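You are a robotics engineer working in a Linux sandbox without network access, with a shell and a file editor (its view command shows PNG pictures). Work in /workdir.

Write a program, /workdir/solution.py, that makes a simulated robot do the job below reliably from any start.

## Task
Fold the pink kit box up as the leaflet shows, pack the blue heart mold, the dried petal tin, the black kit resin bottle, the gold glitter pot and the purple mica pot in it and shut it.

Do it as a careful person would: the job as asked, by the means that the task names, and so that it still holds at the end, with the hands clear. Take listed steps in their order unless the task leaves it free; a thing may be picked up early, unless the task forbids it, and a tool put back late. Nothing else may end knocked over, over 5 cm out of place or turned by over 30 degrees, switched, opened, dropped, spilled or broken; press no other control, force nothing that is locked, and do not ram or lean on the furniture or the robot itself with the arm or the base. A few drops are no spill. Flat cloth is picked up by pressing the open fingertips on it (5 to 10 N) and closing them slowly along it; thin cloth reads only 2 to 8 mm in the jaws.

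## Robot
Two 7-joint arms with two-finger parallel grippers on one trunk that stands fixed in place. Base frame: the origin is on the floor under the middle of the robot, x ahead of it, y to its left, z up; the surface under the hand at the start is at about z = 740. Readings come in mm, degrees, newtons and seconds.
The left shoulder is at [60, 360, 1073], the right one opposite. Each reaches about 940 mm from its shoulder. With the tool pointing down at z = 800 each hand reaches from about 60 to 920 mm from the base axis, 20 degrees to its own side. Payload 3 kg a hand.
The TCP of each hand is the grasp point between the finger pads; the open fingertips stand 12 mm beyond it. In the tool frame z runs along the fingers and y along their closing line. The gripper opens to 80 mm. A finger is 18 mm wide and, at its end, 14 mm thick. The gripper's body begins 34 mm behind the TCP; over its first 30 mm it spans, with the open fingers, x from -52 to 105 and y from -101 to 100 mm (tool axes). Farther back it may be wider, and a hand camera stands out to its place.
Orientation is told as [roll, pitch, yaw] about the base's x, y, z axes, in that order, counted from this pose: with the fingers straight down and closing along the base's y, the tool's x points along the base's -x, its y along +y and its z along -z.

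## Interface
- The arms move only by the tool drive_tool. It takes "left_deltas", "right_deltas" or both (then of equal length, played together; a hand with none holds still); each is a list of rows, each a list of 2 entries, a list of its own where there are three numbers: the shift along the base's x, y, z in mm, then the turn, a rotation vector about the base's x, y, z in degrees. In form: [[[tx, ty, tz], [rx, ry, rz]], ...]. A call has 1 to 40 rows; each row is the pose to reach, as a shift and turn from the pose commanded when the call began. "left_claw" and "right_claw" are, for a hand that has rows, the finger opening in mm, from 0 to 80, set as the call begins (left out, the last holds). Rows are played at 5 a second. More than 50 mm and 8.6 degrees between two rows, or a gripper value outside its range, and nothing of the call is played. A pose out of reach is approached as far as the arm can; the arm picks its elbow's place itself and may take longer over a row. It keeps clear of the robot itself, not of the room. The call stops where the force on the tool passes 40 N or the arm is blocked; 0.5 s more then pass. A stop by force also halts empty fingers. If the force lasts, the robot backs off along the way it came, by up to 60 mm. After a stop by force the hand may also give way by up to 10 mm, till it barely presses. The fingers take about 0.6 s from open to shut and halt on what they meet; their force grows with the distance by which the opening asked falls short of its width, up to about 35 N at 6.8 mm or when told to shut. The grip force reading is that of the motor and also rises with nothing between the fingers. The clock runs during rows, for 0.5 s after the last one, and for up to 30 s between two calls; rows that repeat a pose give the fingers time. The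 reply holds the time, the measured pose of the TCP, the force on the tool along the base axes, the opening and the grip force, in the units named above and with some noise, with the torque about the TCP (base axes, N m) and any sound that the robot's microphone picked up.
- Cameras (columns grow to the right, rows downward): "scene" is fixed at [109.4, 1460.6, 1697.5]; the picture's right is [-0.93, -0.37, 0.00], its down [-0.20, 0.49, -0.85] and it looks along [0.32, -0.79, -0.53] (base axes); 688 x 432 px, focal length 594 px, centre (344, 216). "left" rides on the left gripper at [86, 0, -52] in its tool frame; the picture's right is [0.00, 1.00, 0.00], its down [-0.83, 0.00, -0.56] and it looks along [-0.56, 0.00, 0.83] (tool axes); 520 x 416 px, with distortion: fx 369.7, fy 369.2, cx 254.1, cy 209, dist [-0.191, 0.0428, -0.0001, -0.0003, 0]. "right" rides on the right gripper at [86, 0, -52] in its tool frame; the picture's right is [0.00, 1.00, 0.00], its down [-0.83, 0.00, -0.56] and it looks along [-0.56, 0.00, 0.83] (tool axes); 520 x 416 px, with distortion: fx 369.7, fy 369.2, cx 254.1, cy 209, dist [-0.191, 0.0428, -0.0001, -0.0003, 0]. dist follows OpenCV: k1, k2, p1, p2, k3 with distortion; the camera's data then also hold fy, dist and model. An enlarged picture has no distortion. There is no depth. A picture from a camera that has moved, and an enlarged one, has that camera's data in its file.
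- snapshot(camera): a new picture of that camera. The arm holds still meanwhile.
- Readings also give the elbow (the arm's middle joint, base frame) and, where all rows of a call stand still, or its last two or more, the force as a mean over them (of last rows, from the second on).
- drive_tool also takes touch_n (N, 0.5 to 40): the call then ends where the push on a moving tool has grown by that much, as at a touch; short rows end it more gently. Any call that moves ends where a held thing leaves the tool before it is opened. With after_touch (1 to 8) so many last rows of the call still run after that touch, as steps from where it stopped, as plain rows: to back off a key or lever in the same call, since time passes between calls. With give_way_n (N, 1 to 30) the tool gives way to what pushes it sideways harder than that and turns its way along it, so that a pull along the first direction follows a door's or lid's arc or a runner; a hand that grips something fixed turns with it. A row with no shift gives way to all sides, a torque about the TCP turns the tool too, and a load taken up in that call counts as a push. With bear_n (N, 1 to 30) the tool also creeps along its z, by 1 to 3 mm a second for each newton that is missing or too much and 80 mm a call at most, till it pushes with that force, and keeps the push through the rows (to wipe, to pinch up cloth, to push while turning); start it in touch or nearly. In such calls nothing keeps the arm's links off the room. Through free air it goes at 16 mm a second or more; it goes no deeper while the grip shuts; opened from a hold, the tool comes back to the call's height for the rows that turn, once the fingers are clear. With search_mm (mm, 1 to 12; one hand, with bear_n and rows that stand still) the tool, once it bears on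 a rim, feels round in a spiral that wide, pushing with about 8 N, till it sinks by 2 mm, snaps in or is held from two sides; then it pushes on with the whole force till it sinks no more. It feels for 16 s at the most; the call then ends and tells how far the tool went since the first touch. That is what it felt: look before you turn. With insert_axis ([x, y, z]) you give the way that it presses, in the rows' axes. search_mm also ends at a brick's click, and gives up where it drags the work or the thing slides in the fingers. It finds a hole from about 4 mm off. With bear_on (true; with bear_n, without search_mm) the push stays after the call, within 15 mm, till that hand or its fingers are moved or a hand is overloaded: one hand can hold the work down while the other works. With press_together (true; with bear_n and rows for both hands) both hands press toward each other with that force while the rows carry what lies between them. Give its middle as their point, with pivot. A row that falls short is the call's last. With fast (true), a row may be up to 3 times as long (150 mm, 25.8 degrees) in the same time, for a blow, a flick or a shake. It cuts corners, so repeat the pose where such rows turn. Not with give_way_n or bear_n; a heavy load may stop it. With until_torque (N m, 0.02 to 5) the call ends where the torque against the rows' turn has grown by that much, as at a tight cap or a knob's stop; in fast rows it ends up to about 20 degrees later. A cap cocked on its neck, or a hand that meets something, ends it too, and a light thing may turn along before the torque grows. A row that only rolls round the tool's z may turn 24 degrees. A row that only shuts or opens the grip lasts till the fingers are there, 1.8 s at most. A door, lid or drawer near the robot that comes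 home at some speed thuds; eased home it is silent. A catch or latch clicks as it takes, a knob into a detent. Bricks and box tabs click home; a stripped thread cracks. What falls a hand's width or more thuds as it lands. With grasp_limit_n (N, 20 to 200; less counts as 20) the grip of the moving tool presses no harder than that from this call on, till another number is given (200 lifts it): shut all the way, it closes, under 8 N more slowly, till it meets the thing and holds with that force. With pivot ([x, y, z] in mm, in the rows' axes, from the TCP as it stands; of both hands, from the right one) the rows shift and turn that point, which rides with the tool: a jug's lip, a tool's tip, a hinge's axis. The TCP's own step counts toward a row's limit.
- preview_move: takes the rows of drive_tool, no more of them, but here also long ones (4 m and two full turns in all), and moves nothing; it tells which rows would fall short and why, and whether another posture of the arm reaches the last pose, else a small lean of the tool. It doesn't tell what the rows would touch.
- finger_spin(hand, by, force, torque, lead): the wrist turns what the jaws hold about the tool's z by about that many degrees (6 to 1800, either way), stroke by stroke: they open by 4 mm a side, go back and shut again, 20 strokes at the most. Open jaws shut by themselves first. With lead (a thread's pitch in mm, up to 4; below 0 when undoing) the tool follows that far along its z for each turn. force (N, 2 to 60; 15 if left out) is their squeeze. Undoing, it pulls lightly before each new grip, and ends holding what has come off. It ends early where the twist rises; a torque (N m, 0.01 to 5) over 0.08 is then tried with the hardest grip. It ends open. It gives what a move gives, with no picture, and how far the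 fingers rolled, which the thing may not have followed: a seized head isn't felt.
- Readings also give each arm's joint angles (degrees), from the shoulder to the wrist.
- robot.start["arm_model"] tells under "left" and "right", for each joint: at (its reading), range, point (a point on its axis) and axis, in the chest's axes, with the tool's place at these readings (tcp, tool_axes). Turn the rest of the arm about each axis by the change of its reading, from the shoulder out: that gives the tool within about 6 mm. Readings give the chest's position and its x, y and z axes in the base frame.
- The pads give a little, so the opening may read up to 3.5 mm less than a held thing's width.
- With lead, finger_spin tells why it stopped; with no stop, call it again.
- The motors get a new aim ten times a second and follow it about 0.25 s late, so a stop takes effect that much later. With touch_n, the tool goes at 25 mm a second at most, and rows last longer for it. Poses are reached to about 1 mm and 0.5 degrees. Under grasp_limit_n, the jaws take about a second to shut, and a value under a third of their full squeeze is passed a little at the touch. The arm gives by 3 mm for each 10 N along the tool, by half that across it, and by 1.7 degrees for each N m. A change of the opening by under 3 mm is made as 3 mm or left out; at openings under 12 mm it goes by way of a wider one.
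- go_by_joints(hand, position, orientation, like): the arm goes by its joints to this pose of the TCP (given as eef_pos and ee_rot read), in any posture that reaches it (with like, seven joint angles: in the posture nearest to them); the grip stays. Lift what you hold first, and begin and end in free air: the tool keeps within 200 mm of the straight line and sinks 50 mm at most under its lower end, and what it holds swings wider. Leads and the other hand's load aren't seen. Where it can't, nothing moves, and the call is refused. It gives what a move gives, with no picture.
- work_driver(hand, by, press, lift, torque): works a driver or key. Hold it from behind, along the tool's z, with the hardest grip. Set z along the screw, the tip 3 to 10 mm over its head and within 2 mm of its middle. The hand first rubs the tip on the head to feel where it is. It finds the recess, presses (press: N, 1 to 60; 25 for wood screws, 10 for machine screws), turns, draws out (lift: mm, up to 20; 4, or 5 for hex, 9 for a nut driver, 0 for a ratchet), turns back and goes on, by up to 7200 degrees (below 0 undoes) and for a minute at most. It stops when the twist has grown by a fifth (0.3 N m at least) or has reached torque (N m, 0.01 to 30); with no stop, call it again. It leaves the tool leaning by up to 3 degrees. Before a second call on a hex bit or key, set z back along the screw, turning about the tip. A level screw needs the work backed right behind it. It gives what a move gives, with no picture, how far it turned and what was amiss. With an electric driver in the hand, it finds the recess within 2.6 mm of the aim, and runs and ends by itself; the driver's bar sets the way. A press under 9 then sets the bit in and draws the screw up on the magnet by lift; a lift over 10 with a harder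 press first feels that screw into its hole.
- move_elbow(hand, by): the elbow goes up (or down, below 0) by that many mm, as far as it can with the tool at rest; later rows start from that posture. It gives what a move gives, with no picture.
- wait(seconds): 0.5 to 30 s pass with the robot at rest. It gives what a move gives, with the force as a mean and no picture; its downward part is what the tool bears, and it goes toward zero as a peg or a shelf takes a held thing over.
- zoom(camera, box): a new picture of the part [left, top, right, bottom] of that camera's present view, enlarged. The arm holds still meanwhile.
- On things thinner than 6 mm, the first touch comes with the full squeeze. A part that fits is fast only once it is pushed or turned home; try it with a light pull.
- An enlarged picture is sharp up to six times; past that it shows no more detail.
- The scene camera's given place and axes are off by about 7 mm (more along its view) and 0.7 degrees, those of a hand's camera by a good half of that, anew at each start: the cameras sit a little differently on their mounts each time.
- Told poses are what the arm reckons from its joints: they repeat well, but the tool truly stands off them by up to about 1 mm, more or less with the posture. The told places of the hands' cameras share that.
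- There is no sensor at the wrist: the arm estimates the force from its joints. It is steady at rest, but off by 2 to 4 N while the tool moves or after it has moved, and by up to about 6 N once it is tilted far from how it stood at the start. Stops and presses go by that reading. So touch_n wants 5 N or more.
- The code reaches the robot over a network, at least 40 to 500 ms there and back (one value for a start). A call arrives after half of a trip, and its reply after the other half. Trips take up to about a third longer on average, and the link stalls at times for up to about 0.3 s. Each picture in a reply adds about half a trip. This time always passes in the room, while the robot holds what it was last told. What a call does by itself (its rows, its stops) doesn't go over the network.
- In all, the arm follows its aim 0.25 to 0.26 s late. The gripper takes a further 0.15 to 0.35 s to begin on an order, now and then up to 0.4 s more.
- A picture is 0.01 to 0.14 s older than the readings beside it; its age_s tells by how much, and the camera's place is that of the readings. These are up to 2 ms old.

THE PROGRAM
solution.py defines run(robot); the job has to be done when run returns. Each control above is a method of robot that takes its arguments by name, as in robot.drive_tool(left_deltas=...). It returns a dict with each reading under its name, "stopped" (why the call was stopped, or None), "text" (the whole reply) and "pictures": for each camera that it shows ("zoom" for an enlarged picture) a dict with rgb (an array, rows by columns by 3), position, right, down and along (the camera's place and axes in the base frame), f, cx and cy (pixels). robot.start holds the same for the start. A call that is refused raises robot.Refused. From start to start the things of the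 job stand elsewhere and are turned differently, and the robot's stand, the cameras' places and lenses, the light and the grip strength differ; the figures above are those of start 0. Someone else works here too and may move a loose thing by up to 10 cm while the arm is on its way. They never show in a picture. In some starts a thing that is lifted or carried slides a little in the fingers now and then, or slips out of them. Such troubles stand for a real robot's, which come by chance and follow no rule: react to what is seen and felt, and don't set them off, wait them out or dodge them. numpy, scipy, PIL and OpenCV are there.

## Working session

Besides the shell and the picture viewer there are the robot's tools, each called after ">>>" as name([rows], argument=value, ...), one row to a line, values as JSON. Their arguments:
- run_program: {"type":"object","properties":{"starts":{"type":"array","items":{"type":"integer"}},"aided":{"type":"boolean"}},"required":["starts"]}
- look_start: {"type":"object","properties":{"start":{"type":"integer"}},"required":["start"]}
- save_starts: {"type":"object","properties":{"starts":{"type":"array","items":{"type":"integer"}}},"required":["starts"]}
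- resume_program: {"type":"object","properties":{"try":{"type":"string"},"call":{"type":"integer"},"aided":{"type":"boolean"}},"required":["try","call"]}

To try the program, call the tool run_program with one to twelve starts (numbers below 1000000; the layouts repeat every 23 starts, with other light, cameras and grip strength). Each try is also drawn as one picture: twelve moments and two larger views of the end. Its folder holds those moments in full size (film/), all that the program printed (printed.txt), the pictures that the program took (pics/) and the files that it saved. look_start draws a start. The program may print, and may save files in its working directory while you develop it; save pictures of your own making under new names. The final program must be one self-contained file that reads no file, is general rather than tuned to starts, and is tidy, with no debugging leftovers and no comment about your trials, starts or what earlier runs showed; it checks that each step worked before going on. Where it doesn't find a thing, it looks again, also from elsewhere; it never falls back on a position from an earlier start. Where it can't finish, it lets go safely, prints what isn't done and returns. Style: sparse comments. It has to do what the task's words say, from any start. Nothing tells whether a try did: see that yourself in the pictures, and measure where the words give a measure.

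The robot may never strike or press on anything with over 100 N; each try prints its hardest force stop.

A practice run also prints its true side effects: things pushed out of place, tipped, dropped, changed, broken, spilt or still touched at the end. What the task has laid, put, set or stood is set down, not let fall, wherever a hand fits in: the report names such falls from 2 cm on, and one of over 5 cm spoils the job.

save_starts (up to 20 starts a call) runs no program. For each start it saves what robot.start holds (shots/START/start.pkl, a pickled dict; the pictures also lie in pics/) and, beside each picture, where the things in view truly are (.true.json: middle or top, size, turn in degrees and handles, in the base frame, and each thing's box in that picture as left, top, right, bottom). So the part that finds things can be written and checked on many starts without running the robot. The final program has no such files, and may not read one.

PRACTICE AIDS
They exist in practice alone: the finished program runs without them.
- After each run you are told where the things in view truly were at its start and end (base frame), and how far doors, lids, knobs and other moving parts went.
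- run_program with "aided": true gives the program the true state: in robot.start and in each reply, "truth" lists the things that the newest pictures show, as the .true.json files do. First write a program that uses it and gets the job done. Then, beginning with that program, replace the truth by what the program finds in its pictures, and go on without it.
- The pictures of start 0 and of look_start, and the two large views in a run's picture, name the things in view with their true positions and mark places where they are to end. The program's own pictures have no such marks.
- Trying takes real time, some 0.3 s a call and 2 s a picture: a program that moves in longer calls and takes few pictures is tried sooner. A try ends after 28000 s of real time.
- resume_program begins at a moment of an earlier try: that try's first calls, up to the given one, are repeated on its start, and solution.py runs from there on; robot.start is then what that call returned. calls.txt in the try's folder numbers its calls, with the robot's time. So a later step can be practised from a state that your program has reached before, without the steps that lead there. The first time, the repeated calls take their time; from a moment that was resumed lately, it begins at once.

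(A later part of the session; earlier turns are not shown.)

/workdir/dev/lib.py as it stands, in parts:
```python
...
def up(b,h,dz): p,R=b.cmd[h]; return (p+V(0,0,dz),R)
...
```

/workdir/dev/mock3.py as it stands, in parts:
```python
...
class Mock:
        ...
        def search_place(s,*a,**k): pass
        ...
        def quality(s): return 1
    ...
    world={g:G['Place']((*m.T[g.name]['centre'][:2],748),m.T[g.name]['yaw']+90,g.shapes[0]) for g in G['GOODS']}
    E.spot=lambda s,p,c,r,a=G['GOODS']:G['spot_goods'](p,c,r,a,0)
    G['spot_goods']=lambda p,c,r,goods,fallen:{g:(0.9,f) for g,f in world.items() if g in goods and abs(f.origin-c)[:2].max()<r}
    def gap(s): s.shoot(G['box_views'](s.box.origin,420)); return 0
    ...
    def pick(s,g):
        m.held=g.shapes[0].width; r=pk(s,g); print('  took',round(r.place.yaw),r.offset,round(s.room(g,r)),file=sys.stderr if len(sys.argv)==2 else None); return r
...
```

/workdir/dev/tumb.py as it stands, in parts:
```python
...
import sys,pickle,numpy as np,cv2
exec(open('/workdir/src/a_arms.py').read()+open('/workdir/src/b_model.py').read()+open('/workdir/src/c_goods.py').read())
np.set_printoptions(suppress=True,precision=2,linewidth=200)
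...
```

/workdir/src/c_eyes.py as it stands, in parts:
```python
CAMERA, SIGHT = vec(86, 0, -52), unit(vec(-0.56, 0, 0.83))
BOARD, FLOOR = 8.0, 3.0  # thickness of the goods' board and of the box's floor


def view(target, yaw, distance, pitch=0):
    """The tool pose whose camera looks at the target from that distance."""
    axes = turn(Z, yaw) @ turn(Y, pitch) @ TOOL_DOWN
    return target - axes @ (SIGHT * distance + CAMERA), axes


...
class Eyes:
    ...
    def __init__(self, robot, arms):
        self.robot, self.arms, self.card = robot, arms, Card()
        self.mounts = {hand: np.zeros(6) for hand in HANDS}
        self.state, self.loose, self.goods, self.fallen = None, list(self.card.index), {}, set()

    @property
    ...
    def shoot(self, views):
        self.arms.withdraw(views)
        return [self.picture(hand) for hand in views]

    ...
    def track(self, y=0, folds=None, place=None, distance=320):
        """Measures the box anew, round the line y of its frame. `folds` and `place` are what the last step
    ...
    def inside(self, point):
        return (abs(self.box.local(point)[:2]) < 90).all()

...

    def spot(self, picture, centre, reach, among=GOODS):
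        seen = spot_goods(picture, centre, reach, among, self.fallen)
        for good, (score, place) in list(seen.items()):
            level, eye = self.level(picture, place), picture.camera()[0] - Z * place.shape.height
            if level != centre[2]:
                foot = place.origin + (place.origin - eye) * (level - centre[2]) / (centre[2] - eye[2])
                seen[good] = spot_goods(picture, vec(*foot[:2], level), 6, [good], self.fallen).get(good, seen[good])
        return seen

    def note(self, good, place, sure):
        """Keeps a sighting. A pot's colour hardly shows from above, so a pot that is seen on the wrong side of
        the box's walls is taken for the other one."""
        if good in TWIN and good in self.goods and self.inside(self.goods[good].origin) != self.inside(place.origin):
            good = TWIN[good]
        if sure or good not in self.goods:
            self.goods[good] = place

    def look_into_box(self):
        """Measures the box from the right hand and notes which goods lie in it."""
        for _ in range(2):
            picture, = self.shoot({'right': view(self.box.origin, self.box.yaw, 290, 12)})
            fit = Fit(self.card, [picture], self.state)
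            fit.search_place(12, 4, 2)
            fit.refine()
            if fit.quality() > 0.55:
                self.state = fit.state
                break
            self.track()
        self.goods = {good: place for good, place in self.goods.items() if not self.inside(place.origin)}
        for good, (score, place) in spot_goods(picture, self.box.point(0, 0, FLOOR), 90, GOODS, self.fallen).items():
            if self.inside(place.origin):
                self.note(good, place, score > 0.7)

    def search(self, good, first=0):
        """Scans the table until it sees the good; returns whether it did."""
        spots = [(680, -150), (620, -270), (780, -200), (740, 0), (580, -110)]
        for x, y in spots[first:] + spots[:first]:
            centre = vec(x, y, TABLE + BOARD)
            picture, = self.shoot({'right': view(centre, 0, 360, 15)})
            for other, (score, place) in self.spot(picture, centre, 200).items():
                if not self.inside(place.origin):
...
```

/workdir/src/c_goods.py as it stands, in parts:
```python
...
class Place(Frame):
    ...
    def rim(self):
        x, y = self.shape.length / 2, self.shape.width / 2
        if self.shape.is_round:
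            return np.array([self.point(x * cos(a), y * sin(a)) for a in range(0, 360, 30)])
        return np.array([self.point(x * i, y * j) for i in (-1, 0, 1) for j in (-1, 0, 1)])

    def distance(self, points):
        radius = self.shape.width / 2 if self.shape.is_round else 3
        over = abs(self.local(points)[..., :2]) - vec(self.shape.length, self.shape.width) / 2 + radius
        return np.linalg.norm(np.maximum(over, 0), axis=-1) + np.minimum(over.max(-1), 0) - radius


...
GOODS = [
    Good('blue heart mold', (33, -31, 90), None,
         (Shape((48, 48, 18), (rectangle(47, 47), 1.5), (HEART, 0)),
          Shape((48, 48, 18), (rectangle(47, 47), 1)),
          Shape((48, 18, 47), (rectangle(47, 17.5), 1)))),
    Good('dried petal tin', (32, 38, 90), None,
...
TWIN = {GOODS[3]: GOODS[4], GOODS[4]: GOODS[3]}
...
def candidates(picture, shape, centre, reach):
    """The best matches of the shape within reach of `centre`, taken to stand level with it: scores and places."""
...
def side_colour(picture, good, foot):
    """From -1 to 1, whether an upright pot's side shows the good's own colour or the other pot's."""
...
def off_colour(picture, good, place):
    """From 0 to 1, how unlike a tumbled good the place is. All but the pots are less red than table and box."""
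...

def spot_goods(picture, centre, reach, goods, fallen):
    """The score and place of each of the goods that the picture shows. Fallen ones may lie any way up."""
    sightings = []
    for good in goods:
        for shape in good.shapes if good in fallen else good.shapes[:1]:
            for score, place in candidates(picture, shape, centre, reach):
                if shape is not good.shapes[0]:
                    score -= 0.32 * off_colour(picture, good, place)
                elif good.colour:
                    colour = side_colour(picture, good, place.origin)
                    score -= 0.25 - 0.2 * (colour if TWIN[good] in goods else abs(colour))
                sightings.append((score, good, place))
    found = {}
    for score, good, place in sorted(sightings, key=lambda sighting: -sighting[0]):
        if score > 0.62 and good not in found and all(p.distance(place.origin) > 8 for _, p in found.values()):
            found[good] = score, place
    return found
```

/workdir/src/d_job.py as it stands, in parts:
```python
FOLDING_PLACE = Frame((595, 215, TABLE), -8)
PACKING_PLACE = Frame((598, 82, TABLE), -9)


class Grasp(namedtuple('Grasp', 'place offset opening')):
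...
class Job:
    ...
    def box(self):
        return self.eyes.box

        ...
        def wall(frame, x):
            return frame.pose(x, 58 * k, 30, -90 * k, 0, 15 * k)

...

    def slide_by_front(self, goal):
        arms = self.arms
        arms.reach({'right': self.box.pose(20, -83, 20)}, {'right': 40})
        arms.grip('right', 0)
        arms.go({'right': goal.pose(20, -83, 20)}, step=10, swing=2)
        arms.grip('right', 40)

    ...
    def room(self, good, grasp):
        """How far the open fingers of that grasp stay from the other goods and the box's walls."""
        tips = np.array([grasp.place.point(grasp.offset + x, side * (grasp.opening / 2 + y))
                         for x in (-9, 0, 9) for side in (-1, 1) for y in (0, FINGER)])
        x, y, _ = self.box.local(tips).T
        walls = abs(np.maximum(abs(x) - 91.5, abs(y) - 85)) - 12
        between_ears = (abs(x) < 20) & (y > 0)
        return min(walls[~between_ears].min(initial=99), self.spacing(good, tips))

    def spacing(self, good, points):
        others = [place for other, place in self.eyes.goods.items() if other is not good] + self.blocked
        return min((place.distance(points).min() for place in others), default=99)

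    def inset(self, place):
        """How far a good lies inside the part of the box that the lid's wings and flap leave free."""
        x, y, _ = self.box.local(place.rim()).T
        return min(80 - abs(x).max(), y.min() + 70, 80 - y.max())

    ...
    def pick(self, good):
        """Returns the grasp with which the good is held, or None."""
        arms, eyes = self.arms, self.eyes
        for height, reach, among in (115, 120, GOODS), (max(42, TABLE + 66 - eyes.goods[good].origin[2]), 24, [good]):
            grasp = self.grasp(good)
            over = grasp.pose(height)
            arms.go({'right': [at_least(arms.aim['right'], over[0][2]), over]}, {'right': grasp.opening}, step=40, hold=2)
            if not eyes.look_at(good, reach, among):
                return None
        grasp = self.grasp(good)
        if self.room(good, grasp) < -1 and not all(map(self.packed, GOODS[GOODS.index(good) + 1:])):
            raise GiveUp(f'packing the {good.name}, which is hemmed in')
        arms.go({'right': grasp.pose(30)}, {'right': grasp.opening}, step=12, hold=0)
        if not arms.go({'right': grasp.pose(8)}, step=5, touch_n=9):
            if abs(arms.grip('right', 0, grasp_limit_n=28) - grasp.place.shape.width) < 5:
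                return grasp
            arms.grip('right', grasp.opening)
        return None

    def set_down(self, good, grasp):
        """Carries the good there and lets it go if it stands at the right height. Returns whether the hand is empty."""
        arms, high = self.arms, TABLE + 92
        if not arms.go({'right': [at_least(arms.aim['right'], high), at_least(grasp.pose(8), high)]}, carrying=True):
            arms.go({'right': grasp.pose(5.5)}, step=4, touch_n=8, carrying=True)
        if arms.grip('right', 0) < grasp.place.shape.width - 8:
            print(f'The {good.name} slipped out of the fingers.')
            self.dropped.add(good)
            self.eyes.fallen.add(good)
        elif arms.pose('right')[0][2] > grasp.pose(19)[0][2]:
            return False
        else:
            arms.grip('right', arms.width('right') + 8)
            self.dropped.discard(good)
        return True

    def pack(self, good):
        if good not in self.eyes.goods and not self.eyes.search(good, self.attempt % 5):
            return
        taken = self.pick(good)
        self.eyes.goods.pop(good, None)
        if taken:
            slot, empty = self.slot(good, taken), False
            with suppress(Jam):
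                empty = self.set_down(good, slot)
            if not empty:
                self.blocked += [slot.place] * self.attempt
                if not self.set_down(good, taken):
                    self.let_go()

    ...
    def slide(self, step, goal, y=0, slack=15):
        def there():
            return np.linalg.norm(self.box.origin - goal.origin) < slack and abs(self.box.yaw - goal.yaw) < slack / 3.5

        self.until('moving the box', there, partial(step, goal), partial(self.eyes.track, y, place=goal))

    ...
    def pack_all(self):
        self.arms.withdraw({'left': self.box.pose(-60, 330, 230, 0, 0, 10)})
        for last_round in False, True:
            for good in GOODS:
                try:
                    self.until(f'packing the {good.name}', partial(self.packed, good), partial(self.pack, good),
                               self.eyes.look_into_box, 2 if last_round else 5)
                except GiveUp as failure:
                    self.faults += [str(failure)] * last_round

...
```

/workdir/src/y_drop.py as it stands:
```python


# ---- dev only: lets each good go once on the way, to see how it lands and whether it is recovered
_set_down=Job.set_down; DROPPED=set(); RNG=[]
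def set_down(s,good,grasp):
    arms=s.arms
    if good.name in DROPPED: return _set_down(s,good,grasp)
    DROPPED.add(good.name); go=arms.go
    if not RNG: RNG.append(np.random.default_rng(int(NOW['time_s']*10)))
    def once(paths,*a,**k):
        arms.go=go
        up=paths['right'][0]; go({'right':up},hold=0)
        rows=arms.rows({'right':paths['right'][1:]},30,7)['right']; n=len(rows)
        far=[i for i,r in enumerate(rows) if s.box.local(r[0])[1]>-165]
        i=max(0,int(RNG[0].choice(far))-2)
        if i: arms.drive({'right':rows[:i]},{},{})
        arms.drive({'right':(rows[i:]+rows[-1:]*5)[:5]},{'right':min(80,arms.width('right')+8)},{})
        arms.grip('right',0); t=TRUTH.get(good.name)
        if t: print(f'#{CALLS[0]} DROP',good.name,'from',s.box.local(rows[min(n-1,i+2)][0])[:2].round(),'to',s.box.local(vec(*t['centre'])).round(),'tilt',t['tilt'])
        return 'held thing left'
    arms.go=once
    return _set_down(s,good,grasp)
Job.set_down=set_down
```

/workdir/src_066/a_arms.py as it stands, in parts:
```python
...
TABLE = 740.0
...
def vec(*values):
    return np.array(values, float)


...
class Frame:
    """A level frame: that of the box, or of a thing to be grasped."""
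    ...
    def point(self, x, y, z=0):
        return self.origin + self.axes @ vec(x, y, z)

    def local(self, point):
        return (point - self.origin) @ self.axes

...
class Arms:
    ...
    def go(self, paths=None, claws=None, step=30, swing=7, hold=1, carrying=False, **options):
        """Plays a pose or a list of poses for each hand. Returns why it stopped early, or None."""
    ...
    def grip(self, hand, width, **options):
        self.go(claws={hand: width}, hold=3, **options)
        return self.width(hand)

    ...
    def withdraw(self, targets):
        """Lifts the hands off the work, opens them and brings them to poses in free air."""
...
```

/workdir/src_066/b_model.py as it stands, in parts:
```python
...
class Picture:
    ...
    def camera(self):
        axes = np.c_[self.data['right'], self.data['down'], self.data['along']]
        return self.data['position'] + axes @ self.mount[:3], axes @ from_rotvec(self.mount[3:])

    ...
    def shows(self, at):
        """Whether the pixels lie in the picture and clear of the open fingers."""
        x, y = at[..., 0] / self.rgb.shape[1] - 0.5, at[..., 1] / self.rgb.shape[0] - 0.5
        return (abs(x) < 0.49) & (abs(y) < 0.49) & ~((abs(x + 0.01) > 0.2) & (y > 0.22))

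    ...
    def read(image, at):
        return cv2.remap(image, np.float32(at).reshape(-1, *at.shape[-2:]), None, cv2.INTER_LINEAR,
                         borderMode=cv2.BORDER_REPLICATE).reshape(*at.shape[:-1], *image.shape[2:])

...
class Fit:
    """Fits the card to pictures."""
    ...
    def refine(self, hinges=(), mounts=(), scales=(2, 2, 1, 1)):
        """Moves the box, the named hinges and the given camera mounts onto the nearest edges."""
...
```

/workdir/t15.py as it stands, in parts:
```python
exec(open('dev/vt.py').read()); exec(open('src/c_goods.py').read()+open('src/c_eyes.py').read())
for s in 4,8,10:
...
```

```bash
cd /workdir; cp -r src src_070; python3 - <<'EOF'
import re
def sub(path, old, new):
    s=open(path).read(); assert s.count(old)==1,(path,old,s.count(old)); open(path,'w').write(s.replace(old,new))
sub('src/c_goods.py','''def spot_goods(picture, centre, reach, goods, fallen):
    """The score and place of each of the goods that the picture shows. Fallen ones may lie any way up."""
    sightings = []
    for good in goods:
        for shape in good.shapes if good in fallen else good.shapes[:1]:
            for score, place in candidates(picture, shape, centre, reach):
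                if shape is not good.shapes[0]:
                    score -= 0.32 * off_colour(picture, good, place)
                elif good.colour:
                    colour = side_colour(picture, good, place.origin)
                    score -= 0.25 - 0.2 * (colour if TWIN[good] in goods else abs(colour))
''','''def spot_goods(picture, centre, reach, goods):
    """The score and place of each good that the picture shows. `goods` holds the shapes that each may lie in."""
    sightings = []
    for good, shapes in goods.items():
        for shape in shapes:
            for score, place in candidates(picture, shape, centre, reach):
                if shape is not good.shapes[0]:
                    score -= (0.32 if reach > 30 else 0.05) * off_colour(picture, good, place)
                elif good.colour:
                    colour = side_colour(picture, good, place.origin)
                    score -= 0.25 - 0.2 * (colour if TWIN[good] in goods else abs(colour))
''')
sub('src/c_eyes.py','''BOARD, FLOOR = 8.0, 3.0  # thickness of the goods' board and of the box's floor
''','''BOARD, FLOOR, LAYER = 8.0, 3.0, 19.0  # thickness of the goods' board, of the box's floor and of a good
FARTHEST = 860  # goods are not sought beyond this x
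''')
sub('src/c_eyes.py','''        self.state, self.loose, self.goods, self.fallen = None, list(self.card.index), {}, set()
''','''        self.state, self.loose = None, list(self.card.index)
        self.goods, self.shapes = {}, {good: good.shapes[:1] for good in GOODS}
''')
s=open('src/c_eyes.py').read()
s=s[:s.index('    def spot(self')]+'''    def spot(self, picture, centre, reach, among=GOODS):
        """Sightings round `centre`, each at the level that it stands on. A fallen good may lie on another."""
        seen = spot_goods(picture, centre, reach, {good: self.shapes[good] for good in among})
        for good, (score, place) in list(seen.items()):
            ground, eye = self.level(picture, place), picture.camera()[0] - Z * place.shape.height
            fallen, options = len(self.shapes[good]) > 1, []
            for level, doubt in [(ground, 0)] + [(ground + LAYER, 0.03)] * fallen:
                if fallen or level != centre[2]:
                    foot = place.origin + (place.origin - eye) * (level - centre[2]) / (centre[2] - eye[2])
                    again = spot_goods(picture, vec(*foot[:2], level), 6, {good: [place.shape]})
                    options += [(score - doubt, place) for score, place in again.values()]
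            seen[good] = max(options, key=lambda option: option[0], default=seen[good])
        return seen

    def note(self, good, place, sure):
        """Keeps a sighting, unless the good is known to lie on the other side of the box's walls. A pot's
        colour hardly shows from above, so such a pot may be the other one."""
        for name in good, TWIN.get(good, good):
            known = self.goods.get(name)
            if place.origin[0] < FARTHEST and (not known or self.inside(known.origin) == self.inside(place.origin)):
                if sure or not known:
                    self.goods[name] = place
                return

    def stand_aside(self):
        pose = self.box.pose(-60, 330, 230, 0, 0, 10)
        if np.linalg.norm(self.arms.aim['left'][0] - pose[0]) > 30:
            self.arms.withdraw({'left': pose})

    def look_into_box(self):
        """Measures the box from the right hand and notes which goods lie in it."""
        self.goods = {good: place for good, place in self.goods.items() if not self.inside(place.origin)}
        for retry in False, True:
            if retry:
                self.track(60, distance=360)
            self.stand_aside()
            picture, = self.shoot({'right': view(self.box.origin, self.box.yaw, 290, 12)})
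            fit = Fit(self.card, [picture], self.state)
            fit.search_place(12, 4, 2)
            fit.refine()
            if fit.quality() > 0.55:
                self.state = fit.state
                break
        for good, (score, place) in self.spot(picture, self.box.point(0, 0, FLOOR), 90).items():
            if self.inside(place.origin):
                self.note(good, place, score > 0.7)

    def search(self, good, first=0):
        """Scans the table until it sees the good; returns whether it did."""
        self.stand_aside()
        spots = [(680, -150), (620, -270), (760, -200), (730, 0), (580, -110)]
        for x, y in spots[first:] + spots[:first]:
            centre = vec(x, y, TABLE + BOARD)
            picture, = self.shoot({'right': view(centre, 0, 360, 15)})
            for other, (score, place) in self.spot(picture, centre, 200).items():
                if not self.inside(place.origin):
                    self.note(other, place, score > 0.75)
            if good in self.goods:
                return True
        self.shapes[good] = good.shapes
        return False

    def look_at(self, good, widely):
        """Measures the good anew from where the hand stands; returns whether it was seen."""
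        picture, centre = self.picture('right'), self.goods.pop(good).origin
        least = 0.68 if len(self.shapes[good]) == 1 else 0.64
        for reach, among in [(120, GOODS)] * widely + [(24, [good])]:
            for other, (score, place) in self.spot(picture, centre, reach, among).items():
                if score > (least if other is good else 0.8):
                    self.note(other, place, True)
            if good in self.goods:
                return True
        return False
'''
open('src/c_eyes.py','w').write(s)

sub('src/d_job.py','''        arms.reach({'right': self.box.pose(20, -83, 20)}, {'right': 40})
        arms.grip('right', 0)
        arms.go({'right': goal.pose(20, -83, 20)}, step=10, swing=2)
''','''        arms.reach({'right': self.box.pose(20, -83, height)}, {'right': 40})
        arms.grip('right', 0)
        arms.go({'right': goal.pose(20, -83, height)}, step=10, swing=2)
''')
sub('src/d_job.py','def slide_by_front(self, goal):','def slide_by_front(self, goal, height=20):')
sub('src/d_job.py','''        x, y, _ = self.box.local(tips).T
        walls = abs(np.maximum(abs(x) - 91.5, abs(y) - 85)) - 12
        between_ears = (abs(x) < 20) & (y > 0)
        return min(walls[~between_ears].min(initial=99), self.spacing(good, tips))

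    def spacing(self, good, points):
        others = [place for other, place in self.eyes.goods.items() if other is not good] + self.blocked
        return min((place.distance(points).min() for place in others), default=99)
''','''        x, y, _ = self.box.local(tips).T
        between_ears = (abs(x) < 20) & (y > 0)
        return min(abs(self.beyond_walls(tips[~between_ears])).min(initial=99) - 12, self.spacing(good, tips))

    def beyond_walls(self, points):
        return (abs(self.box.local(points)[:, :2]) - (91.5, 85)).max(1)

    def spacing(self, good, points):
        """How far the points stay from the other goods that reach up past their level."""
        others = [place for other, place in self.eyes.goods.items() if other is not good] + self.blocked
        return min((place.distance(points).min() for place in others
                    if place.origin[2] + place.shape.height > points[0, 2] + 6), default=99)
''')
sub('src/d_job.py','''        for height, reach, among in (115, 120, GOODS), (max(42, TABLE + 66 - eyes.goods[good].origin[2]), 24, [good]):
            grasp = self.grasp(good)
            over = grasp.pose(height)
''','''        for widely in True, False:
            grasp = self.grasp(good)
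            over = grasp.pose(115 if widely else max(42, TABLE + 66 - grasp.place.origin[2]))
''')
sub('src/d_job.py','if not eyes.look_at(good, reach, among):','if not eyes.look_at(good, widely):')
sub('src/d_job.py','''        if not arms.go({'right': grasp.pose(8)}, step=5, touch_n=9):
            if abs''','''        arms.go({'right': grasp.pose(8)}, step=5, touch_n=9)
        if arms.pose('right')[0][2] < grasp.pose(12)[0][2]:
            if abs''')
sub('src/d_job.py','''            self.eyes.fallen.add(good)
''','''            self.eyes.shapes[good] = good.shapes
''')
sub('src/d_job.py','''            self.dropped.discard(good)
''','''            self.dropped.discard(good)
            self.eyes.shapes[good] = [grasp.place.shape]
''')
sub('src/d_job.py','''    def pack(self, good):
        if good not in self.eyes.goods and not self.eyes.search(good, self.attempt % 5):
            return
        taken = self.pick(good)
        self.eyes.goods.pop(good, None)
''','''    def against_box(self, good):
        """Whether the good lies close outside a wall or, lost in a fall, may lean on one."""
        if good not in self.eyes.goods:
            return good in self.dropped and self.attempt > 0
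        place = self.eyes.goods[good]
        return not self.eyes.inside(place.origin) and self.beyond_walls(place.rim()).min() < 22

    def pack(self, good):
        eyes = self.eyes
        found = good in eyes.goods or eyes.search(good, max(0, self.attempt - 1))
        if self.against_box(good) and np.linalg.norm(self.box.origin - RETREAT.origin) > 20:
            eyes.goods.clear()
            return self.slide(partial(self.slide_by_front, height=33), RETREAT, 60)
        taken = found and self.pick(good)
        eyes.goods.pop(good, None)
''')
sub('src/d_job.py','''PACKING_PLACE = Frame((598, 82, TABLE), -9)
''','''PACKING_PLACE = Frame((598, 82, TABLE), -9)
RETREAT = Frame((590, 128, TABLE), -9)  # where the box is drawn when a good lies against it
''')
sub('src/d_job.py','''        self.arms.withdraw({'left': self.box.pose(-60, 330, 230, 0, 0, 10)})
''','')
sub('src/d_job.py','2 if last_round else 5)','3 if last_round else 6)')
sub('dev/mock3.py',"a=G['GOODS']:G['spot_goods'](p,c,r,a,0)","a=G['GOODS']:G['spot_goods'](p,c,r,a)")
sub('dev/mock3.py',"lambda p,c,r,goods,fallen:","lambda p,c,r,goods:")
EOF
bash mk.sh a_arms.py b_model.py c_goods.py c_eyes.py d_job.py x_dev.py; python3 dev/mock3.py 0 5 8 2>&1 | cut -c1-250
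```

```text
0 rows 2140 []
   reach:181<fold_ear:901<fold_tray:1251 ['box c141@8/12 p141 r590 x436', 'box c141@12/16 p150 r547 x402']
   fold_ear:906<fold_tray:1251 ['box c59@22/23 p86 r414 x443', 'box c59@22/23 p70 r574 x408']
5 rows 2138 []
   reach:181<fold_ear:901<fold_tray:1251 ['box c141@8/12 p141 r590 x436', 'box c141@12/16 p150 r547 x402']
   fold_ear:906<fold_tray:1251 ['box c59@22/23 p86 r414 x443', 'box c59@22/23 p70 r574 x408']
8 rows 2153 []
   reach:181<fold_ear:901<fold_tray:1251 ['box c141@8/12 p141 r590 x436', 'box c141@12/16 p150 r547 x402']
   fold_ear:906<fold_tray:1251 ['box c59@22/23 p86 r414 x443', 'box c59@22/23 p70 r574 x408']
```

```bash
cd /workdir; python3 - <<'EOF'
def sub(path, old, new):
    s=open(path).read(); assert s.count(old)==1,(path,old,s.count(old)); open(path,'w').write(s.replace(old,new))
sub('src/d_job.py','''    def against_box(self, good):
        """Whether the good lies close outside a wall or, lost in a fall, may lean on one."""
        if good not in self.eyes.goods:
            return good in self.dropped and self.attempt > 0
        place = self.eyes.goods[good]
        return''','''    def against_box(self, place):
        return''')
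sub('src/d_job.py','''        if self.against_box(good) and np.linalg.norm(self.box.origin - RETREAT.origin) > 20:
''','''        # A good that is nowhere to be seen may lean on a wall.
        if (not found or self.against_box(eyes.goods[good])) and np.linalg.norm(self.box.origin - RETREAT.origin) > 20:
''')
EOF
bash mk.sh a_arms.py b_model.py c_goods.py c_eyes.py d_job.py x_dev.py
cat >> solution.py <<'EOF'
_ab=Job.against_box
Job.against_box=lambda s,p: True
EOF
python3 dev/mock3.py 0 5 8 2>&1 | cut -c1-250; python3 dev/mock3.py 3 2>&1 | cut -c1-250
```

```text
0 rows 2221 []
   reach:181<fold_ear:901<fold_tray:1248 ['box c141@8/12 p141 r590 x436', 'box c141@12/16 p150 r547 x402']
   fold_ear:906<fold_tray:1248 ['box c59@22/23 p86 r414 x443', 'box c59@22/23 p70 r574 x408']
5 rows 2223 []
   reach:181<fold_ear:901<fold_tray:1248 ['box c141@8/12 p141 r590 x436', 'box c141@12/16 p150 r547 x402']
   fold_ear:906<fold_tray:1248 ['box c59@22/23 p86 r414 x443', 'box c59@22/23 p70 r574 x408']
8 rows 2234 []
   reach:181<fold_ear:901<fold_tray:1248 ['box c141@8/12 p141 r590 x436', 'box c141@12/16 p150 r547 x402']
   fold_ear:906<fold_tray:1248 ['box c59@22/23 p86 r414 x443', 'box c59@22/23 p70 r574 x408']
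  took 4 0 20
blue heart mold [ 33. -31.   3.] 90
  took 12 0 28
dried petal tin [32. 38.  3.] 90
  took 13 0 63
black kit resin bottle [-35.   3.   3.] 0
  took 4 0 57
gold glitter pot [-36.  48.   3.] 90
  took 1 0 87
purple mica pot [-36. -42.   3.] 90
3 rows 2247 []
   reach:181<raise_side:879<fold_side:1237 ['wall c61@14/18 p80 r508 x446']
   land:210<feel_table:833<crease:846 ['wall c60@2/3 p80 r476 x447']
   land:212<feel_table:833<crease:846 ['wall c60@4/11 p81 r479 x447']
   crease:868<raise_side:881<fold_side:1237 ['wall c28@32/40 p51 r519 x446']
   reach:181<fold_ear:901<fold_tray:1248 ['box c141@8/12 p141 r590 x436', 'box c141@12/16 p150 r547 x402']
   fold_ear:906<fold_tray:1248 ['box c59@22/23 p86 r414 x443', 'box c59@22/23 p70 r574 x408']
```

```bash
cd /workdir; python3 - <<'EOF'
def sub(path, old, new):
    s=open(path).read(); assert s.count(old)==1,(path,old,s.count(old)); open(path,'w').write(s.replace(old,new))
sub('src/d_job.py','def slide_by_front(self, goal, height=20):','def slide_by_front(self, goal, x=20, height=20):')
sub('src/d_job.py','self.box.pose(20, -83, height)','self.box.pose(x, -83, height)')
sub('src/d_job.py','goal.pose(20, -83, height)','goal.pose(x, -83, height)')
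sub('src/d_job.py','''            eyes.goods.clear()
            return self.slide(partial(self.slide_by_front, height=33), RETREAT, 60)
''','''            x = 45 if found and self.box.local(eyes.goods[good].origin)[0] < 0 else -45
            eyes.goods.clear()
            return self.slide(partial(self.slide_by_front, x=x, height=33), RETREAT, 60)
''')
sub('src/y_drop.py','''    if not RNG: RNG.append(np.random.default_rng(int(NOW['time_s']*10)))
''','')
sub('src/y_drop.py','''    if good.name in DROPPED: return''','''    if not RNG:
        RNG.append(np.random.default_rng(int(NOW['time_s']*10))); DROPPED.update(GOODS[i].name for i in RNG[0].permutation(5)[:3])
    if good.name in DROPPED: return''')
EOF
bash mk.sh a_arms.py b_model.py c_goods.py c_eyes.py d_job.py x_dev.py y_drop.py; sed -n '/def pack(self/,/def shut(self/p' src/d_job.py
```

```text
    def pack(self, good):
        eyes = self.eyes
        found = good in eyes.goods or eyes.search(good, max(0, self.attempt - 1))
        # A good that is nowhere to be seen may lean on a wall.
        if (not found or self.against_box(eyes.goods[good])) and np.linalg.norm(self.box.origin - RETREAT.origin) > 20:
            x = 45 if found and self.box.local(eyes.goods[good].origin)[0] < 0 else -45
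            eyes.goods.clear()
            return self.slide(partial(self.slide_by_front, x=x, height=33), RETREAT, 60)
        taken = found and self.pick(good)
        eyes.goods.pop(good, None)
        if taken:
            slot, empty = self.slot(good, taken), False
            with suppress(Jam):
                empty = self.set_down(good, slot)
            if not empty:
                self.blocked += [slot.place] * self.attempt
                if not self.set_down(good, taken):
                    self.let_go()

    def shut(self):
```

>>> run_program(starts=[116,117,118,119,120,121,122,123,124,125,126,127], aided=true)

```text
start 116: the program ran to its end; ended at 894 s after 407 calls; force stops 0; side effects: kit petals was dropped, not set down; dried petal tin was let fall 7 cm into its place; picture: runs/071_start116/film.png
truly, at the start (base frame, mm): pink kit box middle [666.0, 219.0, 741.0], turned -22.0 degrees; blue heart mold middle [776.0, -189.0, 757.0], turned -96.0 degrees; pink kit box inside top [667.0, 221.0, 743.0], turned -22.0 degrees; dried petal tin middle [646.0, -187.0, 757.0], turned -88.0 degrees; black kit resin bottle middle [772.0, -104.0, 758.0], turned -87.0 degrees; gold glitter pot middle [682.0, -102.0, 759.0], turned -81.0 degrees; purple mica pot middle [597.0, -107.0, 759.0], turned -99.0 degrees; pink kit box left side middle [557.0, 264.0, 741.0], turned to 0.0 degrees (shut 90.0, open 0.0); pink kit box left back ear middle [600.0, 368.0, 741.0], turned to 0.0 degrees (shut 90.0, open 0.0); pink kit box left front ear middle [514.0, 160.0, 741.0], turned to -0.0 degrees (shut 90.0, open 0.0); pink kit box back wall middle [709.0, 324.0, 741.0], turned to -0.0 degrees (shut 90.0, open 0.0); pink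 kit box front wall middle [623.0, 114.0, 741.0], turned to -0.0 degrees (shut 90.0, open 0.0); pink kit box wall top middle [612.0, 87.0, 741.0], turned to -0.0 degrees (shut 90.0, open 0.0); kit goods board middle [687.0, -145.0, 744.0], turned -91.0 degrees; pink kit box inner wall middle [601.0, 59.0, 741.0], turned to -0.0 degrees (shut 90.0, open 0.0); pink kit box left lid wing middle [652.0, 468.0, 741.0], turned to 0.0 degrees (shut 90.0, open 0.0)
truly, at the end (base frame, mm): pink kit box middle [591.0, 128.0, 741.0], turned -9.0 degrees; pink kit box wall top middle [578.0, 46.0, 794.0], turned to 91.0 degrees (shut 90.0, open 0.0); pink kit box front wall middle [578.0, 42.0, 768.0], turned to 89.5 degrees (shut 90.0, open 0.0); pink kit box lid flap middle [580.0, 54.0, 771.0], turned to 87.0 degrees (shut 90.0, open 0.0); pink kit box inner wall middle [579.0, 49.0, 768.0], turned to 88.2 degrees (shut 90.0, open 0.0); pink kit box back wall middle [604.0, 215.0, 768.0], turned to 87.7 degrees (shut 90.0, open 0.0); pink kit box left lid wing middle [507.0, 145.0, 773.0], turned to 94.5 degrees (shut 90.0, open 0.0); pink kit box lid middle [592.0, 135.0, 794.0], turned to 92.8 degrees (shut 90.0, open 0.0); pink kit box left side middle [500.0, 142.0, 768.0], turned to 89.3 degrees (shut 90.0, open 0.0); pink kit box right side middle [682.0, 114.0, 768.0], turned to 89.3 degrees (shut 90.0, open 0.0); kit goods board middle [687.0, -145.0, 744.0], turned -91.0 degrees
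truly, parts that move: pink kit box left side turns from 90 (shut) to 0 (open) degrees: 0 at the start, 0 to 160.6 on the way, 89.3 at the end; pink kit box left back ear turns from 90 (shut) to 0 (open) degrees: 0 at the start, -76.6 to 172 on the way, 89.5 at the end; pink kit box left front ear turns from 90 (shut) to 0 (open) degrees: -0 at the start, -76.6 to 156.4 on the way, 89.6 at the end; pink kit box back wall turns from 90 (shut) to 0 (open) degrees: -0 at the start, -0.6 to 90.5 on the way, 87.7 at the end; pink kit box front wall turns from 90 (shut) to 0 (open) degrees: -0 at the start, -0 to 90.5 on the way, 89.5 at the end; pink kit box wall top turns from 90 (shut) to 0 (open) degrees: -0 at the start, -0 to 134.9 on the way, 91 at the end; pink kit box inner wall turns from 90 (shut) to 0 (open) degrees: -0 at the start, -1.4 to 106.4 on the way, 88.2 at the end; pink kit box left lid wing turns from 90 (shut) to 0 (open) degrees: 0 at the start, 0 to 172 on the way, 94.5 at the end
Not done: packing the dried petal tin

start 117: the program ran to its end; ended at 895 s after 342 calls; force stops 1, the hardest at 45 N; side effects: blue heart mold was let fall 4 cm into its place; picture: runs/071_start117/film.png
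truly, at the start (base frame, mm): pink kit box middle [679.0, 169.0, 741.0], turned 17.0 degrees; blue heart mold middle [778.0, -195.0, 757.0], turned -102.0 degrees; pink kit box inside top [679.0, 171.0, 743.0], turned 17.0 degrees; dried petal tin middle [649.0, -179.0, 757.0], turned -94.0 degrees; black kit resin bottle middle [784.0, -111.0, 758.0], turned -93.0 degrees; gold glitter pot middle [694.0, -99.0, 759.0], turned -87.0 degrees; purple mica pot middle [609.0, -94.0, 759.0], turned -105.0 degrees; pink kit box back wall middle [646.0, 277.0, 741.0], turned to -0.0 degrees (shut 90.0, open 0.0); kit goods board middle [694.0, -141.0, 744.0], turned -97.0 degrees; pink kit box left back ear middle [533.0, 242.0, 741.0], turned to 0.0 degrees (shut 90.0, open 0.0); pink kit box right back ear middle [759.0, 311.0, 741.0], turned to 0.0 degrees (shut 90.0, open 0.0); pink kit box lid middle [614.0, 381.0, 741.0], turned to 0.0 degrees (shut 90.0, open 0.0); pink kit box left side middle [566.0, 134.0, 741.0], turned to 0.0 degrees (shut 90.0, open 0.0); pink kit box right side middle [792.0, 204.0, 741.0], turned to 0.0 degrees (shut 90.0, open 0.0); pink kit box left lid wing middle [510.0, 352.0, 741.0], turned to 0.0 degrees (shut 90.0, open 0.0); pink kit box right lid wing middle [716.0, 416.0, 741.0], turned to 0.0 degrees (shut 90.0, open 0.0)
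truly, at the end (base frame, mm): pink kit box middle [609.0, 51.0, 741.0], turned -9.0 degrees; pink kit box wall top middle [595.0, -32.0, 794.0], turned to 94.7 degrees (shut 90.0, open 0.0); pink kit box front wall middle [595.0, -35.0, 768.0], turned to 89.5 degrees (shut 90.0, open 0.0); pink kit box lid flap middle [597.0, -24.0, 772.0], turned to 87.2 degrees (shut 90.0, open 0.0); pink kit box inner wall middle [596.0, -28.0, 768.0], turned to 84.5 degrees (shut 90.0, open 0.0); pink kit box back wall middle [624.0, 137.0, 768.0], turned to 87.6 degrees (shut 90.0, open 0.0); pink kit box left lid wing middle [526.0, 68.0, 774.0], turned to 96.0 degrees (shut 90.0, open 0.0); pink kit box lid middle [610.0, 58.0, 794.0], turned to 92.5 degrees (shut 90.0, open 0.0); pink kit box left side middle [519.0, 66.0, 768.0], turned to 89.8 degrees (shut 90.0, open 0.0); kit goods board middle [694.0, -148.0, 744.0], turned -97.0 degrees; pink kit box right lid wing middle [693.0, 40.0, 774.0], turned to 96.9 degrees (shut 90.0, open 0.0); pink kit box right side middle [700.0, 36.0, 768.0], turned to 89.8 degrees (shut 90.0, open 0.0)
truly, parts that move: pink kit box back wall turns from 90 (shut) to 0 (open) degrees: -0 at the start, -0.4 to 90.5 on the way, 87.6 at the end; pink kit box left back ear turns from 90 (shut) to 0 (open) degrees: 0 at the start, -72.3 to 171.4 on the way, 89.5 at the end; pink kit box right back ear turns from 90 (shut) to 0 (open) degrees: 0 at the start, -74.6 to 172 on the way, 89.5 at the end; pink kit box lid turns from 90 (shut) to 0 (open) degrees: 0 at the start, -1.9 to 92.5 on the way, 92.5 at the end; pink kit box left side turns from 90 (shut) to 0 (open) degrees: 0 at the start, 0 to 159.3 on the way, 89.8 at the end; pink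 kit box right side turns from 90 (shut) to 0 (open) degrees: 0 at the start, 0 to 159.8 on the way, 89.8 at the end; pink kit box left lid wing turns from 90 (shut) to 0 (open) degrees: 0 at the start, 0 to 172 on the way, 96 at the end; pink kit box right lid wing turns from 90 (shut) to 0 (open) degrees: 0 at the start, 0 to 172 on the way, 96.9 at the end
Stopped while packing the blue heart mold: stopped in row 2 (right hand): the force on the tool passed its limit at 45 N (the readings are from after the stop); the commanded pose is now the measured one
Not done: packing the blue heart mold

start 118: the program ran to its end; ended at 745 s after 317 calls; force stops 0; side effects: none; picture: runs/071_start118/film.png
truly, at the start (base frame, mm): pink kit box middle [605.0, 142.0, 741.0], turned 5.0 degrees; blue heart mold middle [798.0, -180.0, 757.0], turned -86.0 degrees; pink kit box inside top [605.0, 144.0, 743.0], turned 5.0 degrees; dried petal tin middle [670.0, -201.0, 757.0], turned -78.0 degrees; black kit resin bottle middle [779.0, -97.0, 758.0], turned -77.0 degrees; gold glitter pot middle [691.0, -112.0, 759.0], turned -71.0 degrees; purple mica pot middle [608.0, -132.0, 759.0], turned -89.0 degrees; kit goods board middle [703.0, -152.0, 744.0], turned -81.0 degrees; pink kit box back wall middle [595.0, 255.0, 741.0], turned to -0.0 degrees (shut 90.0, open 0.0); pink kit box inner wall middle [621.0, -29.0, 741.0], turned to -0.0 degrees (shut 90.0, open 0.0); pink kit box left back ear middle [477.0, 243.0, 741.0], turned to 0.0 degrees (shut 90.0, open 0.0); pink kit box right back ear middle [712.0, 265.0, 741.0], turned to 0.0 degrees (shut 90.0, open 0.0); pink kit box left side middle [487.0, 131.0, 741.0], turned to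 -0.0 degrees (shut 90.0, open 0.0); pink kit box right side middle [723.0, 153.0, 741.0], turned to 0.0 degrees (shut 90.0, open 0.0); pink kit box lid middle [585.0, 363.0, 741.0], turned to 0.0 degrees (shut 90.0, open 0.0); pink kit box wall top middle [619.0, 0.0, 741.0], turned to -0.0 degrees (shut 90.0, open 0.0)
truly, at the end (base frame, mm): pink kit box middle [609.0, 81.0, 741.0], turned -7.0 degrees; pink kit box wall top middle [599.0, -2.0, 794.0], turned to 91.1 degrees (shut 90.0, open 0.0); pink kit box front wall middle [599.0, -5.0, 768.0], turned to 89.5 degrees (shut 90.0, open 0.0); pink kit box inner wall middle [599.0, 2.0, 768.0], turned to 88.2 degrees (shut 90.0, open 0.0); pink kit box lid flap middle [600.0, 6.0, 770.0], turned to 86.8 degrees (shut 90.0, open 0.0); pink kit box back wall middle [620.0, 168.0, 768.0], turned to 87.9 degrees (shut 90.0, open 0.0); pink kit box left lid wing middle [525.0, 95.0, 773.0], turned to 94.6 degrees (shut 90.0, open 0.0); pink kit box left side middle [518.0, 92.0, 768.0], turned to 89.4 degrees (shut 90.0, open 0.0); pink kit box lid middle [610.0, 88.0, 793.0], turned to 93.0 degrees (shut 90.0, open 0.0); pink kit box right lid wing middle [694.0, 74.0, 773.0], turned to 95.4 degrees (shut 90.0, open 0.0); kit goods board middle [703.0, -152.0, 744.0], turned -81.0 degrees; pink kit box right side middle [700.0, 69.0, 768.0], turned to 89.4 degrees (shut 90.0, open 0.0)
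truly, parts that move: pink kit box back wall turns from 90 (shut) to 0 (open) degrees: -0 at the start, -0.8 to 90.5 on the way, 87.9 at the end; pink kit box inner wall turns from 90 (shut) to 0 (open) degrees: -0 at the start, -0.4 to 106.2 on the way, 88.2 at the end; pink kit box left back ear turns from 90 (shut) to 0 (open) degrees: 0 at the start, -70.9 to 171.7 on the way, 89.5 at the end; pink kit box right back ear turns from 90 (shut) to 0 (open) degrees: 0 at the start, -73 to 172 on the way, 89.5 at the end; pink kit box left side turns from 90 (shut) to 0 (open) degrees: -0 at the start, -0 to 158.8 on the way, 89.4 at the end; pink kit box right side turns from 90 (shut) to 0 (open) degrees: 0 at the start, 0 to 159.5 on the way, 89.4 at the end; pink kit box lid turns from 90 (shut) to 0 (open) degrees: 0 at the start, -0.9 to 93 on the way, 93 at the end; pink kit box wall top turns from 90 (shut) to 0 (open) degrees: -0 at the start, -0 to 133.6 on the way, 91.1 at the end

start 119: the program ran to its end; ended at 745 s after 332 calls; force stops 0; side effects: none; picture: runs/071_start119/film.png
truly, at the start (base frame, mm): pink kit box middle [676.0, 185.0, 741.0], turned -9.0 degrees; blue heart mold middle [780.0, -215.0, 757.0], turned -106.0 degrees; pink kit box inside top [676.0, 187.0, 743.0], turned -9.0 degrees; dried petal tin middle [652.0, -191.0, 757.0], turned -98.0 degrees; black kit resin bottle middle [791.0, -130.0, 758.0], turned -97.0 degrees; gold glitter pot middle [703.0, -114.0, 759.0], turned -91.0 degrees; purple mica pot middle [618.0, -104.0, 759.0], turned -109.0 degrees; pink kit box left side middle [559.0, 204.0, 741.0], turned to 0.0 degrees (shut 90.0, open 0.0); pink kit box back wall middle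 [694.0, 297.0, 741.0], turned to -0.0 degrees (shut 90.0, open 0.0); pink kit box left back ear middle [577.0, 315.0, 741.0], turned to 0.0 degrees (shut 90.0, open 0.0); pink kit box front wall middle [657.0, 74.0, 741.0], turned to -0.0 degrees (shut 90.0, open 0.0); kit goods board middle [700.0, -156.0, 744.0], turned -101.0 degrees; pink kit box left front ear middle [541.0, 93.0, 741.0], turned to -0.0 degrees (shut 90.0, open 0.0); pink kit box right side middle [792.0, 166.0, 741.0], turned to 0.0 degrees (shut 90.0, open 0.0); pink kit box wall top middle [653.0, 44.0, 741.0], turned to -0.0 degrees (shut 90.0, open 0.0); pink kit box right back ear middle [810.0, 278.0, 741.0], turned to 0.0 degrees (shut 90.0, open 0.0)
truly, at the end (base frame, mm): pink kit box middle [591.0, 127.0, 741.0], turned -9.0 degrees; pink kit box wall top middle [577.0, 45.0, 794.0], turned to 91.1 degrees (shut 90.0, open 0.0); pink kit box front wall middle [577.0, 42.0, 768.0], turned to 89.5 degrees (shut 90.0, open 0.0); pink kit box lid flap middle [579.0, 53.0, 772.0], turned to 87.1 degrees (shut 90.0, open 0.0); pink kit box inner wall middle [578.0, 49.0, 768.0], turned to 88.1 degrees (shut 90.0, open 0.0); pink kit box back wall middle [605.0, 214.0, 768.0], turned to 87.6 degrees (shut 90.0, open 0.0); pink kit box left lid wing middle [507.0, 145.0, 773.0], turned to 93.3 degrees (shut 90.0, open 0.0); pink kit box lid middle [592.0, 134.0, 794.0], turned to 92.6 degrees (shut 90.0, open 0.0); pink kit box left side middle [500.0, 142.0, 768.0], turned to 89.3 degrees (shut 90.0, open 0.0); pink kit box right side middle [681.0, 112.0, 768.0], turned to 89.3 degrees (shut 90.0, open 0.0); kit goods board middle [700.0, -153.0, 744.0], turned -101.0 degrees
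truly, parts that move: pink kit box left side turns from 90 (shut) to 0 (open) degrees: 0 at the start, 0 to 159.4 on the way, 89.3 at the end; pink kit box back wall turns from 90 (shut) to 0 (open) degrees: -0 at the start, -0.4 to 90.5 on the way, 87.6 at the end; pink kit box left back ear turns from 90 (shut) to 0 (open) degrees: 0 at the start, -72.9 to 171.5 on the way, 89.5 at the end; pink kit box front wall turns from 90 (shut) to 0 (open) degrees: -0 at the start, -0 to 90.5 on the way, 89.5 at the end; pink kit box left front ear turns from 90 (shut) to 0 (open) degrees: -0 at the start, -72.9 to 158.5 on the way, 89.6 at the end; pink kit box right side turns from 90 (shut) to 0 (open) degrees: 0 at the start, 0 to 159.4 on the way, 89.3 at the end; pink kit box wall top turns from 90 (shut) to 0 (open) degrees: -0 at the start, -0 to 132.7 on the way, 91.1 at the end; pink kit box right back ear turns from 90 (shut) to 0 (open) degrees: 0 at the start, -72.8 to 170 on the way, 89.5 at the end

start 120: the program ran to its end; ended at 893 s after 390 calls; force stops 1, the hardest at 42 N; side effects: black kit resin bottle was let fall 2 cm into its place; picture: runs/071_start120/film.png
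truly, at the start (base frame, mm): pink kit box middle [640.0, 183.0, 741.0], turned -6.0 degrees; blue heart mold middle [793.0, -162.0, 757.0], turned -76.0 degrees; pink kit box inside top [640.0, 184.0, 743.0], turned -6.0 degrees; dried petal tin middle [671.0, -206.0, 757.0], turned -68.0 degrees; black kit resin bottle middle [760.0, -84.0, 758.0], turned -67.0 degrees; gold glitter pot middle [675.0, -114.0, 759.0], turned -61.0 degrees; purple mica pot middle [597.0, -148.0, 759.0], turned -79.0 degrees; pink kit box back wall middle [652.0, 295.0, 741.0], turned to -0.0 degrees (shut 90.0, open 0.0); pink kit box left side middle [522.0, 196.0, 741.0], turned to 0.0 degrees (shut 90.0, open 0.0); pink kit box left back ear middle [535.0, 307.0, 741.0], turned to 0.0 degrees (shut 90.0, open 0.0); pink kit box right side middle [757.0, 170.0, 741.0], turned to 0.0 degrees (shut 90.0, open 0.0); pink kit box right back ear middle [769.0, 282.0, 741.0], turned to 0.0 degrees (shut 90.0, open 0.0); pink kit box front wall middle [627.0, 70.0, 741.0], turned to -0.0 degrees (shut 90.0, open 0.0); pink kit box lid middle [664.0, 403.0, 741.0], turned to 0.0 degrees (shut 90.0, open 0.0); pink kit box left front ear middle [510.0, 84.0, 741.0], turned to -0.0 degrees (shut 90.0, open 0.0); pink kit box wall top middle [624.0, 40.0, 741.0], turned to -0.0 degrees (shut 90.0, open 0.0)
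truly, at the end (base frame, mm): pink kit box middle [595.0, 120.0, 741.0], turned -9.0 degrees; pink kit box wall top middle [582.0, 38.0, 794.0], turned to 94.5 degrees (shut 90.0, open 0.0); pink kit box lid flap middle [584.0, 46.0, 786.0], turned to 90.5 degrees (shut 90.0, open 0.0); pink kit box front wall middle [582.0, 35.0, 768.0], turned to 89.5 degrees (shut 90.0, open 0.0); pink kit box inner wall middle [583.0, 42.0, 768.0], turned to 84.8 degrees (shut 90.0, open 0.0); pink kit box back wall middle [609.0, 207.0, 768.0], turned to 87.3 degrees (shut 90.0, open 0.0); pink kit box left lid wing middle [512.0, 136.0, 781.0], turned to 94.6 degrees (shut 90.0, open 0.0); pink kit box lid middle [597.0, 128.0, 801.0], turned to 88.0 degrees (shut 90.0, open 0.0); pink kit box left side middle [505.0, 135.0, 768.0], turned to 89.8 degrees (shut 90.0, open 0.0); pink kit box right side middle [686.0, 106.0, 768.0], turned to 89.8 degrees (shut 90.0, open 0.0); kit goods board middle [694.0, -152.0, 744.0], turned -71.0 degrees
truly, parts that move: pink kit box back wall turns from 90 (shut) to 0 (open) degrees: -0 at the start, -0.6 to 90.5 on the way, 87.3 at the end; pink kit box left side turns from 90 (shut) to 0 (open) degrees: 0 at the start, 0 to 159.7 on the way, 89.8 at the end; pink kit box left back ear turns from 90 (shut) to 0 (open) degrees: 0 at the start, -74.4 to 171.8 on the way, 89.4 at the end; pink kit box right side turns from 90 (shut) to 0 (open) degrees: 0 at the start, 0 to 159.7 on the way, 89.8 at the end; pink kit box right back ear turns from 90 (shut) to 0 (open) degrees: 0 at the start, -74.2 to 170.2 on the way, 89.4 at the end; pink kit box front wall turns from 90 (shut) to 0 (open) degrees: -0 at the start, -0 to 90.5 on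 the way, 89.5 at the end; pink kit box lid turns from 90 (shut) to 0 (open) degrees: 0 at the start, -1.4 to 88 on the way, 88 at the end; pink kit box left front ear turns from 90 (shut) to 0 (open) degrees: -0 at the start, -74.4 to 156.1 on the way, 89.6 at the end
Stopped while packing the black kit resin bottle: stopped in row 3 (right hand): the force on the tool passed its limit at 42 N (the readings are from after the stop); the commanded pose is now the measured one
Not done: packing the black kit resin bottle
Not done: shutting the lid, and all that follows it

start 121: the program ran to its end; ended at 784 s after 327 calls; force stops 0; side effects: none; picture: runs/071_start121/film.png
truly, at the start (base frame, mm): pink kit box middle [674.0, 184.0, 741.0], turned 4.0 degrees; blue heart mold middle [799.0, -171.0, 757.0], turned -84.0 degrees; pink kit box inside top [674.0, 186.0, 743.0], turned 4.0 degrees; dried petal tin middle [671.0, -196.0, 757.0], turned -76.0 degrees; black kit resin bottle middle [778.0, -88.0, 758.0], turned -75.0 degrees; gold glitter pot middle [689.0, -105.0, 759.0], turned -69.0 degrees; purple mica pot middle [607.0, -128.0, 759.0], turned -87.0 degrees; pink kit box left side middle [556.0, 175.0, 741.0], turned to 0.0 degrees (shut 90.0, open 0.0); kit goods board middle [702.0, -146.0, 744.0], turned -79.0 degrees; pink kit box left back ear middle [548.0, 288.0, 741.0], turned to 0.0 degrees (shut 90.0, open 0.0); pink kit box back wall middle [666.0, 297.0, 741.0], turned to -0.0 degrees (shut 90.0, open 0.0); pink kit box left front ear middle [565.0, 63.0, 741.0], turned to -0.0 degrees (shut 90.0, open 0.0); pink kit box front wall middle [682.0, 71.0, 741.0], turned to -0.0 degrees (shut 90.0, open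 0.0); pink kit box left lid wing middle [550.0, 400.0, 741.0], turned to 0.0 degrees (shut 90.0, open 0.0); pink kit box wall top middle [685.0, 41.0, 741.0], turned to -0.0 degrees (shut 90.0, open 0.0); pink kit box lid middle [658.0, 405.0, 741.0], turned to 0.0 degrees (shut 90.0, open 0.0)
truly, at the end (base frame, mm): pink kit box middle [590.0, 126.0, 741.0], turned -8.0 degrees; pink kit box wall top middle [577.0, 43.0, 794.0], turned to 94.6 degrees (shut 90.0, open 0.0); pink kit box front wall middle [577.0, 40.0, 768.0], turned to 89.5 degrees (shut 90.0, open 0.0); pink kit box lid flap middle [579.0, 52.0, 772.0], turned to 87.2 degrees (shut 90.0, open 0.0); pink kit box inner wall middle [578.0, 47.0, 768.0], turned to 84.6 degrees (shut 90.0, open 0.0); pink kit box back wall middle [602.0, 213.0, 768.0], turned to 87.6 degrees (shut 90.0, open 0.0); pink kit box left lid wing middle [506.0, 142.0, 774.0], turned to 94.6 degrees (shut 90.0, open 0.0); pink kit box lid middle [591.0, 133.0, 794.0], turned to 92.5 degrees (shut 90.0, open 0.0); pink kit box left side middle [499.0, 139.0, 768.0], turned to 89.8 degrees (shut 90.0, open 0.0); pink kit box right side middle [680.0, 113.0, 768.0], turned to 90.0 degrees (shut 90.0, open 0.0); kit goods board middle [702.0, -146.0, 744.0], turned -79.0 degrees
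truly, parts that move: pink kit box left side turns from 90 (shut) to 0 (open) degrees: 0 at the start, 0 to 159.6 on the way, 89.8 at the end; pink kit box left back ear turns from 90 (shut) to 0 (open) degrees: 0 at the start, -73.4 to 172 on the way, 89.5 at the end; pink kit box back wall turns from 90 (shut) to 0 (open) degrees: -0 at the start, -0.7 to 90.5 on the way, 87.6 at the end; pink kit box left front ear turns from 90 (shut) to 0 (open) degrees: -0 at the start, -73.4 to 156.1 on the way, 89.6 at the end; pink kit box front wall turns from 90 (shut) to 0 (open) degrees: -0 at the start, -0 to 90.5 on the way, 89.5 at the end; pink kit box left lid wing turns from 90 (shut) to 0 (open) degrees: 0 at the start, 0 to 172 on the way, 94.6 at the end; pink kit box wall top turns from 90 (shut) to 0 (open) degrees: -0 at the start, -0 to 132.5 on the way, 94.6 at the end; pink kit box lid turns from 90 (shut) to 0 (open) degrees: 0 at the start, -1.1 to 92.5 on the way, 92.5 at the end

start 122: the program ran to its end; ended at 794 s after 310 calls; force stops 0; side effects: none; picture: runs/071_start122/film.png
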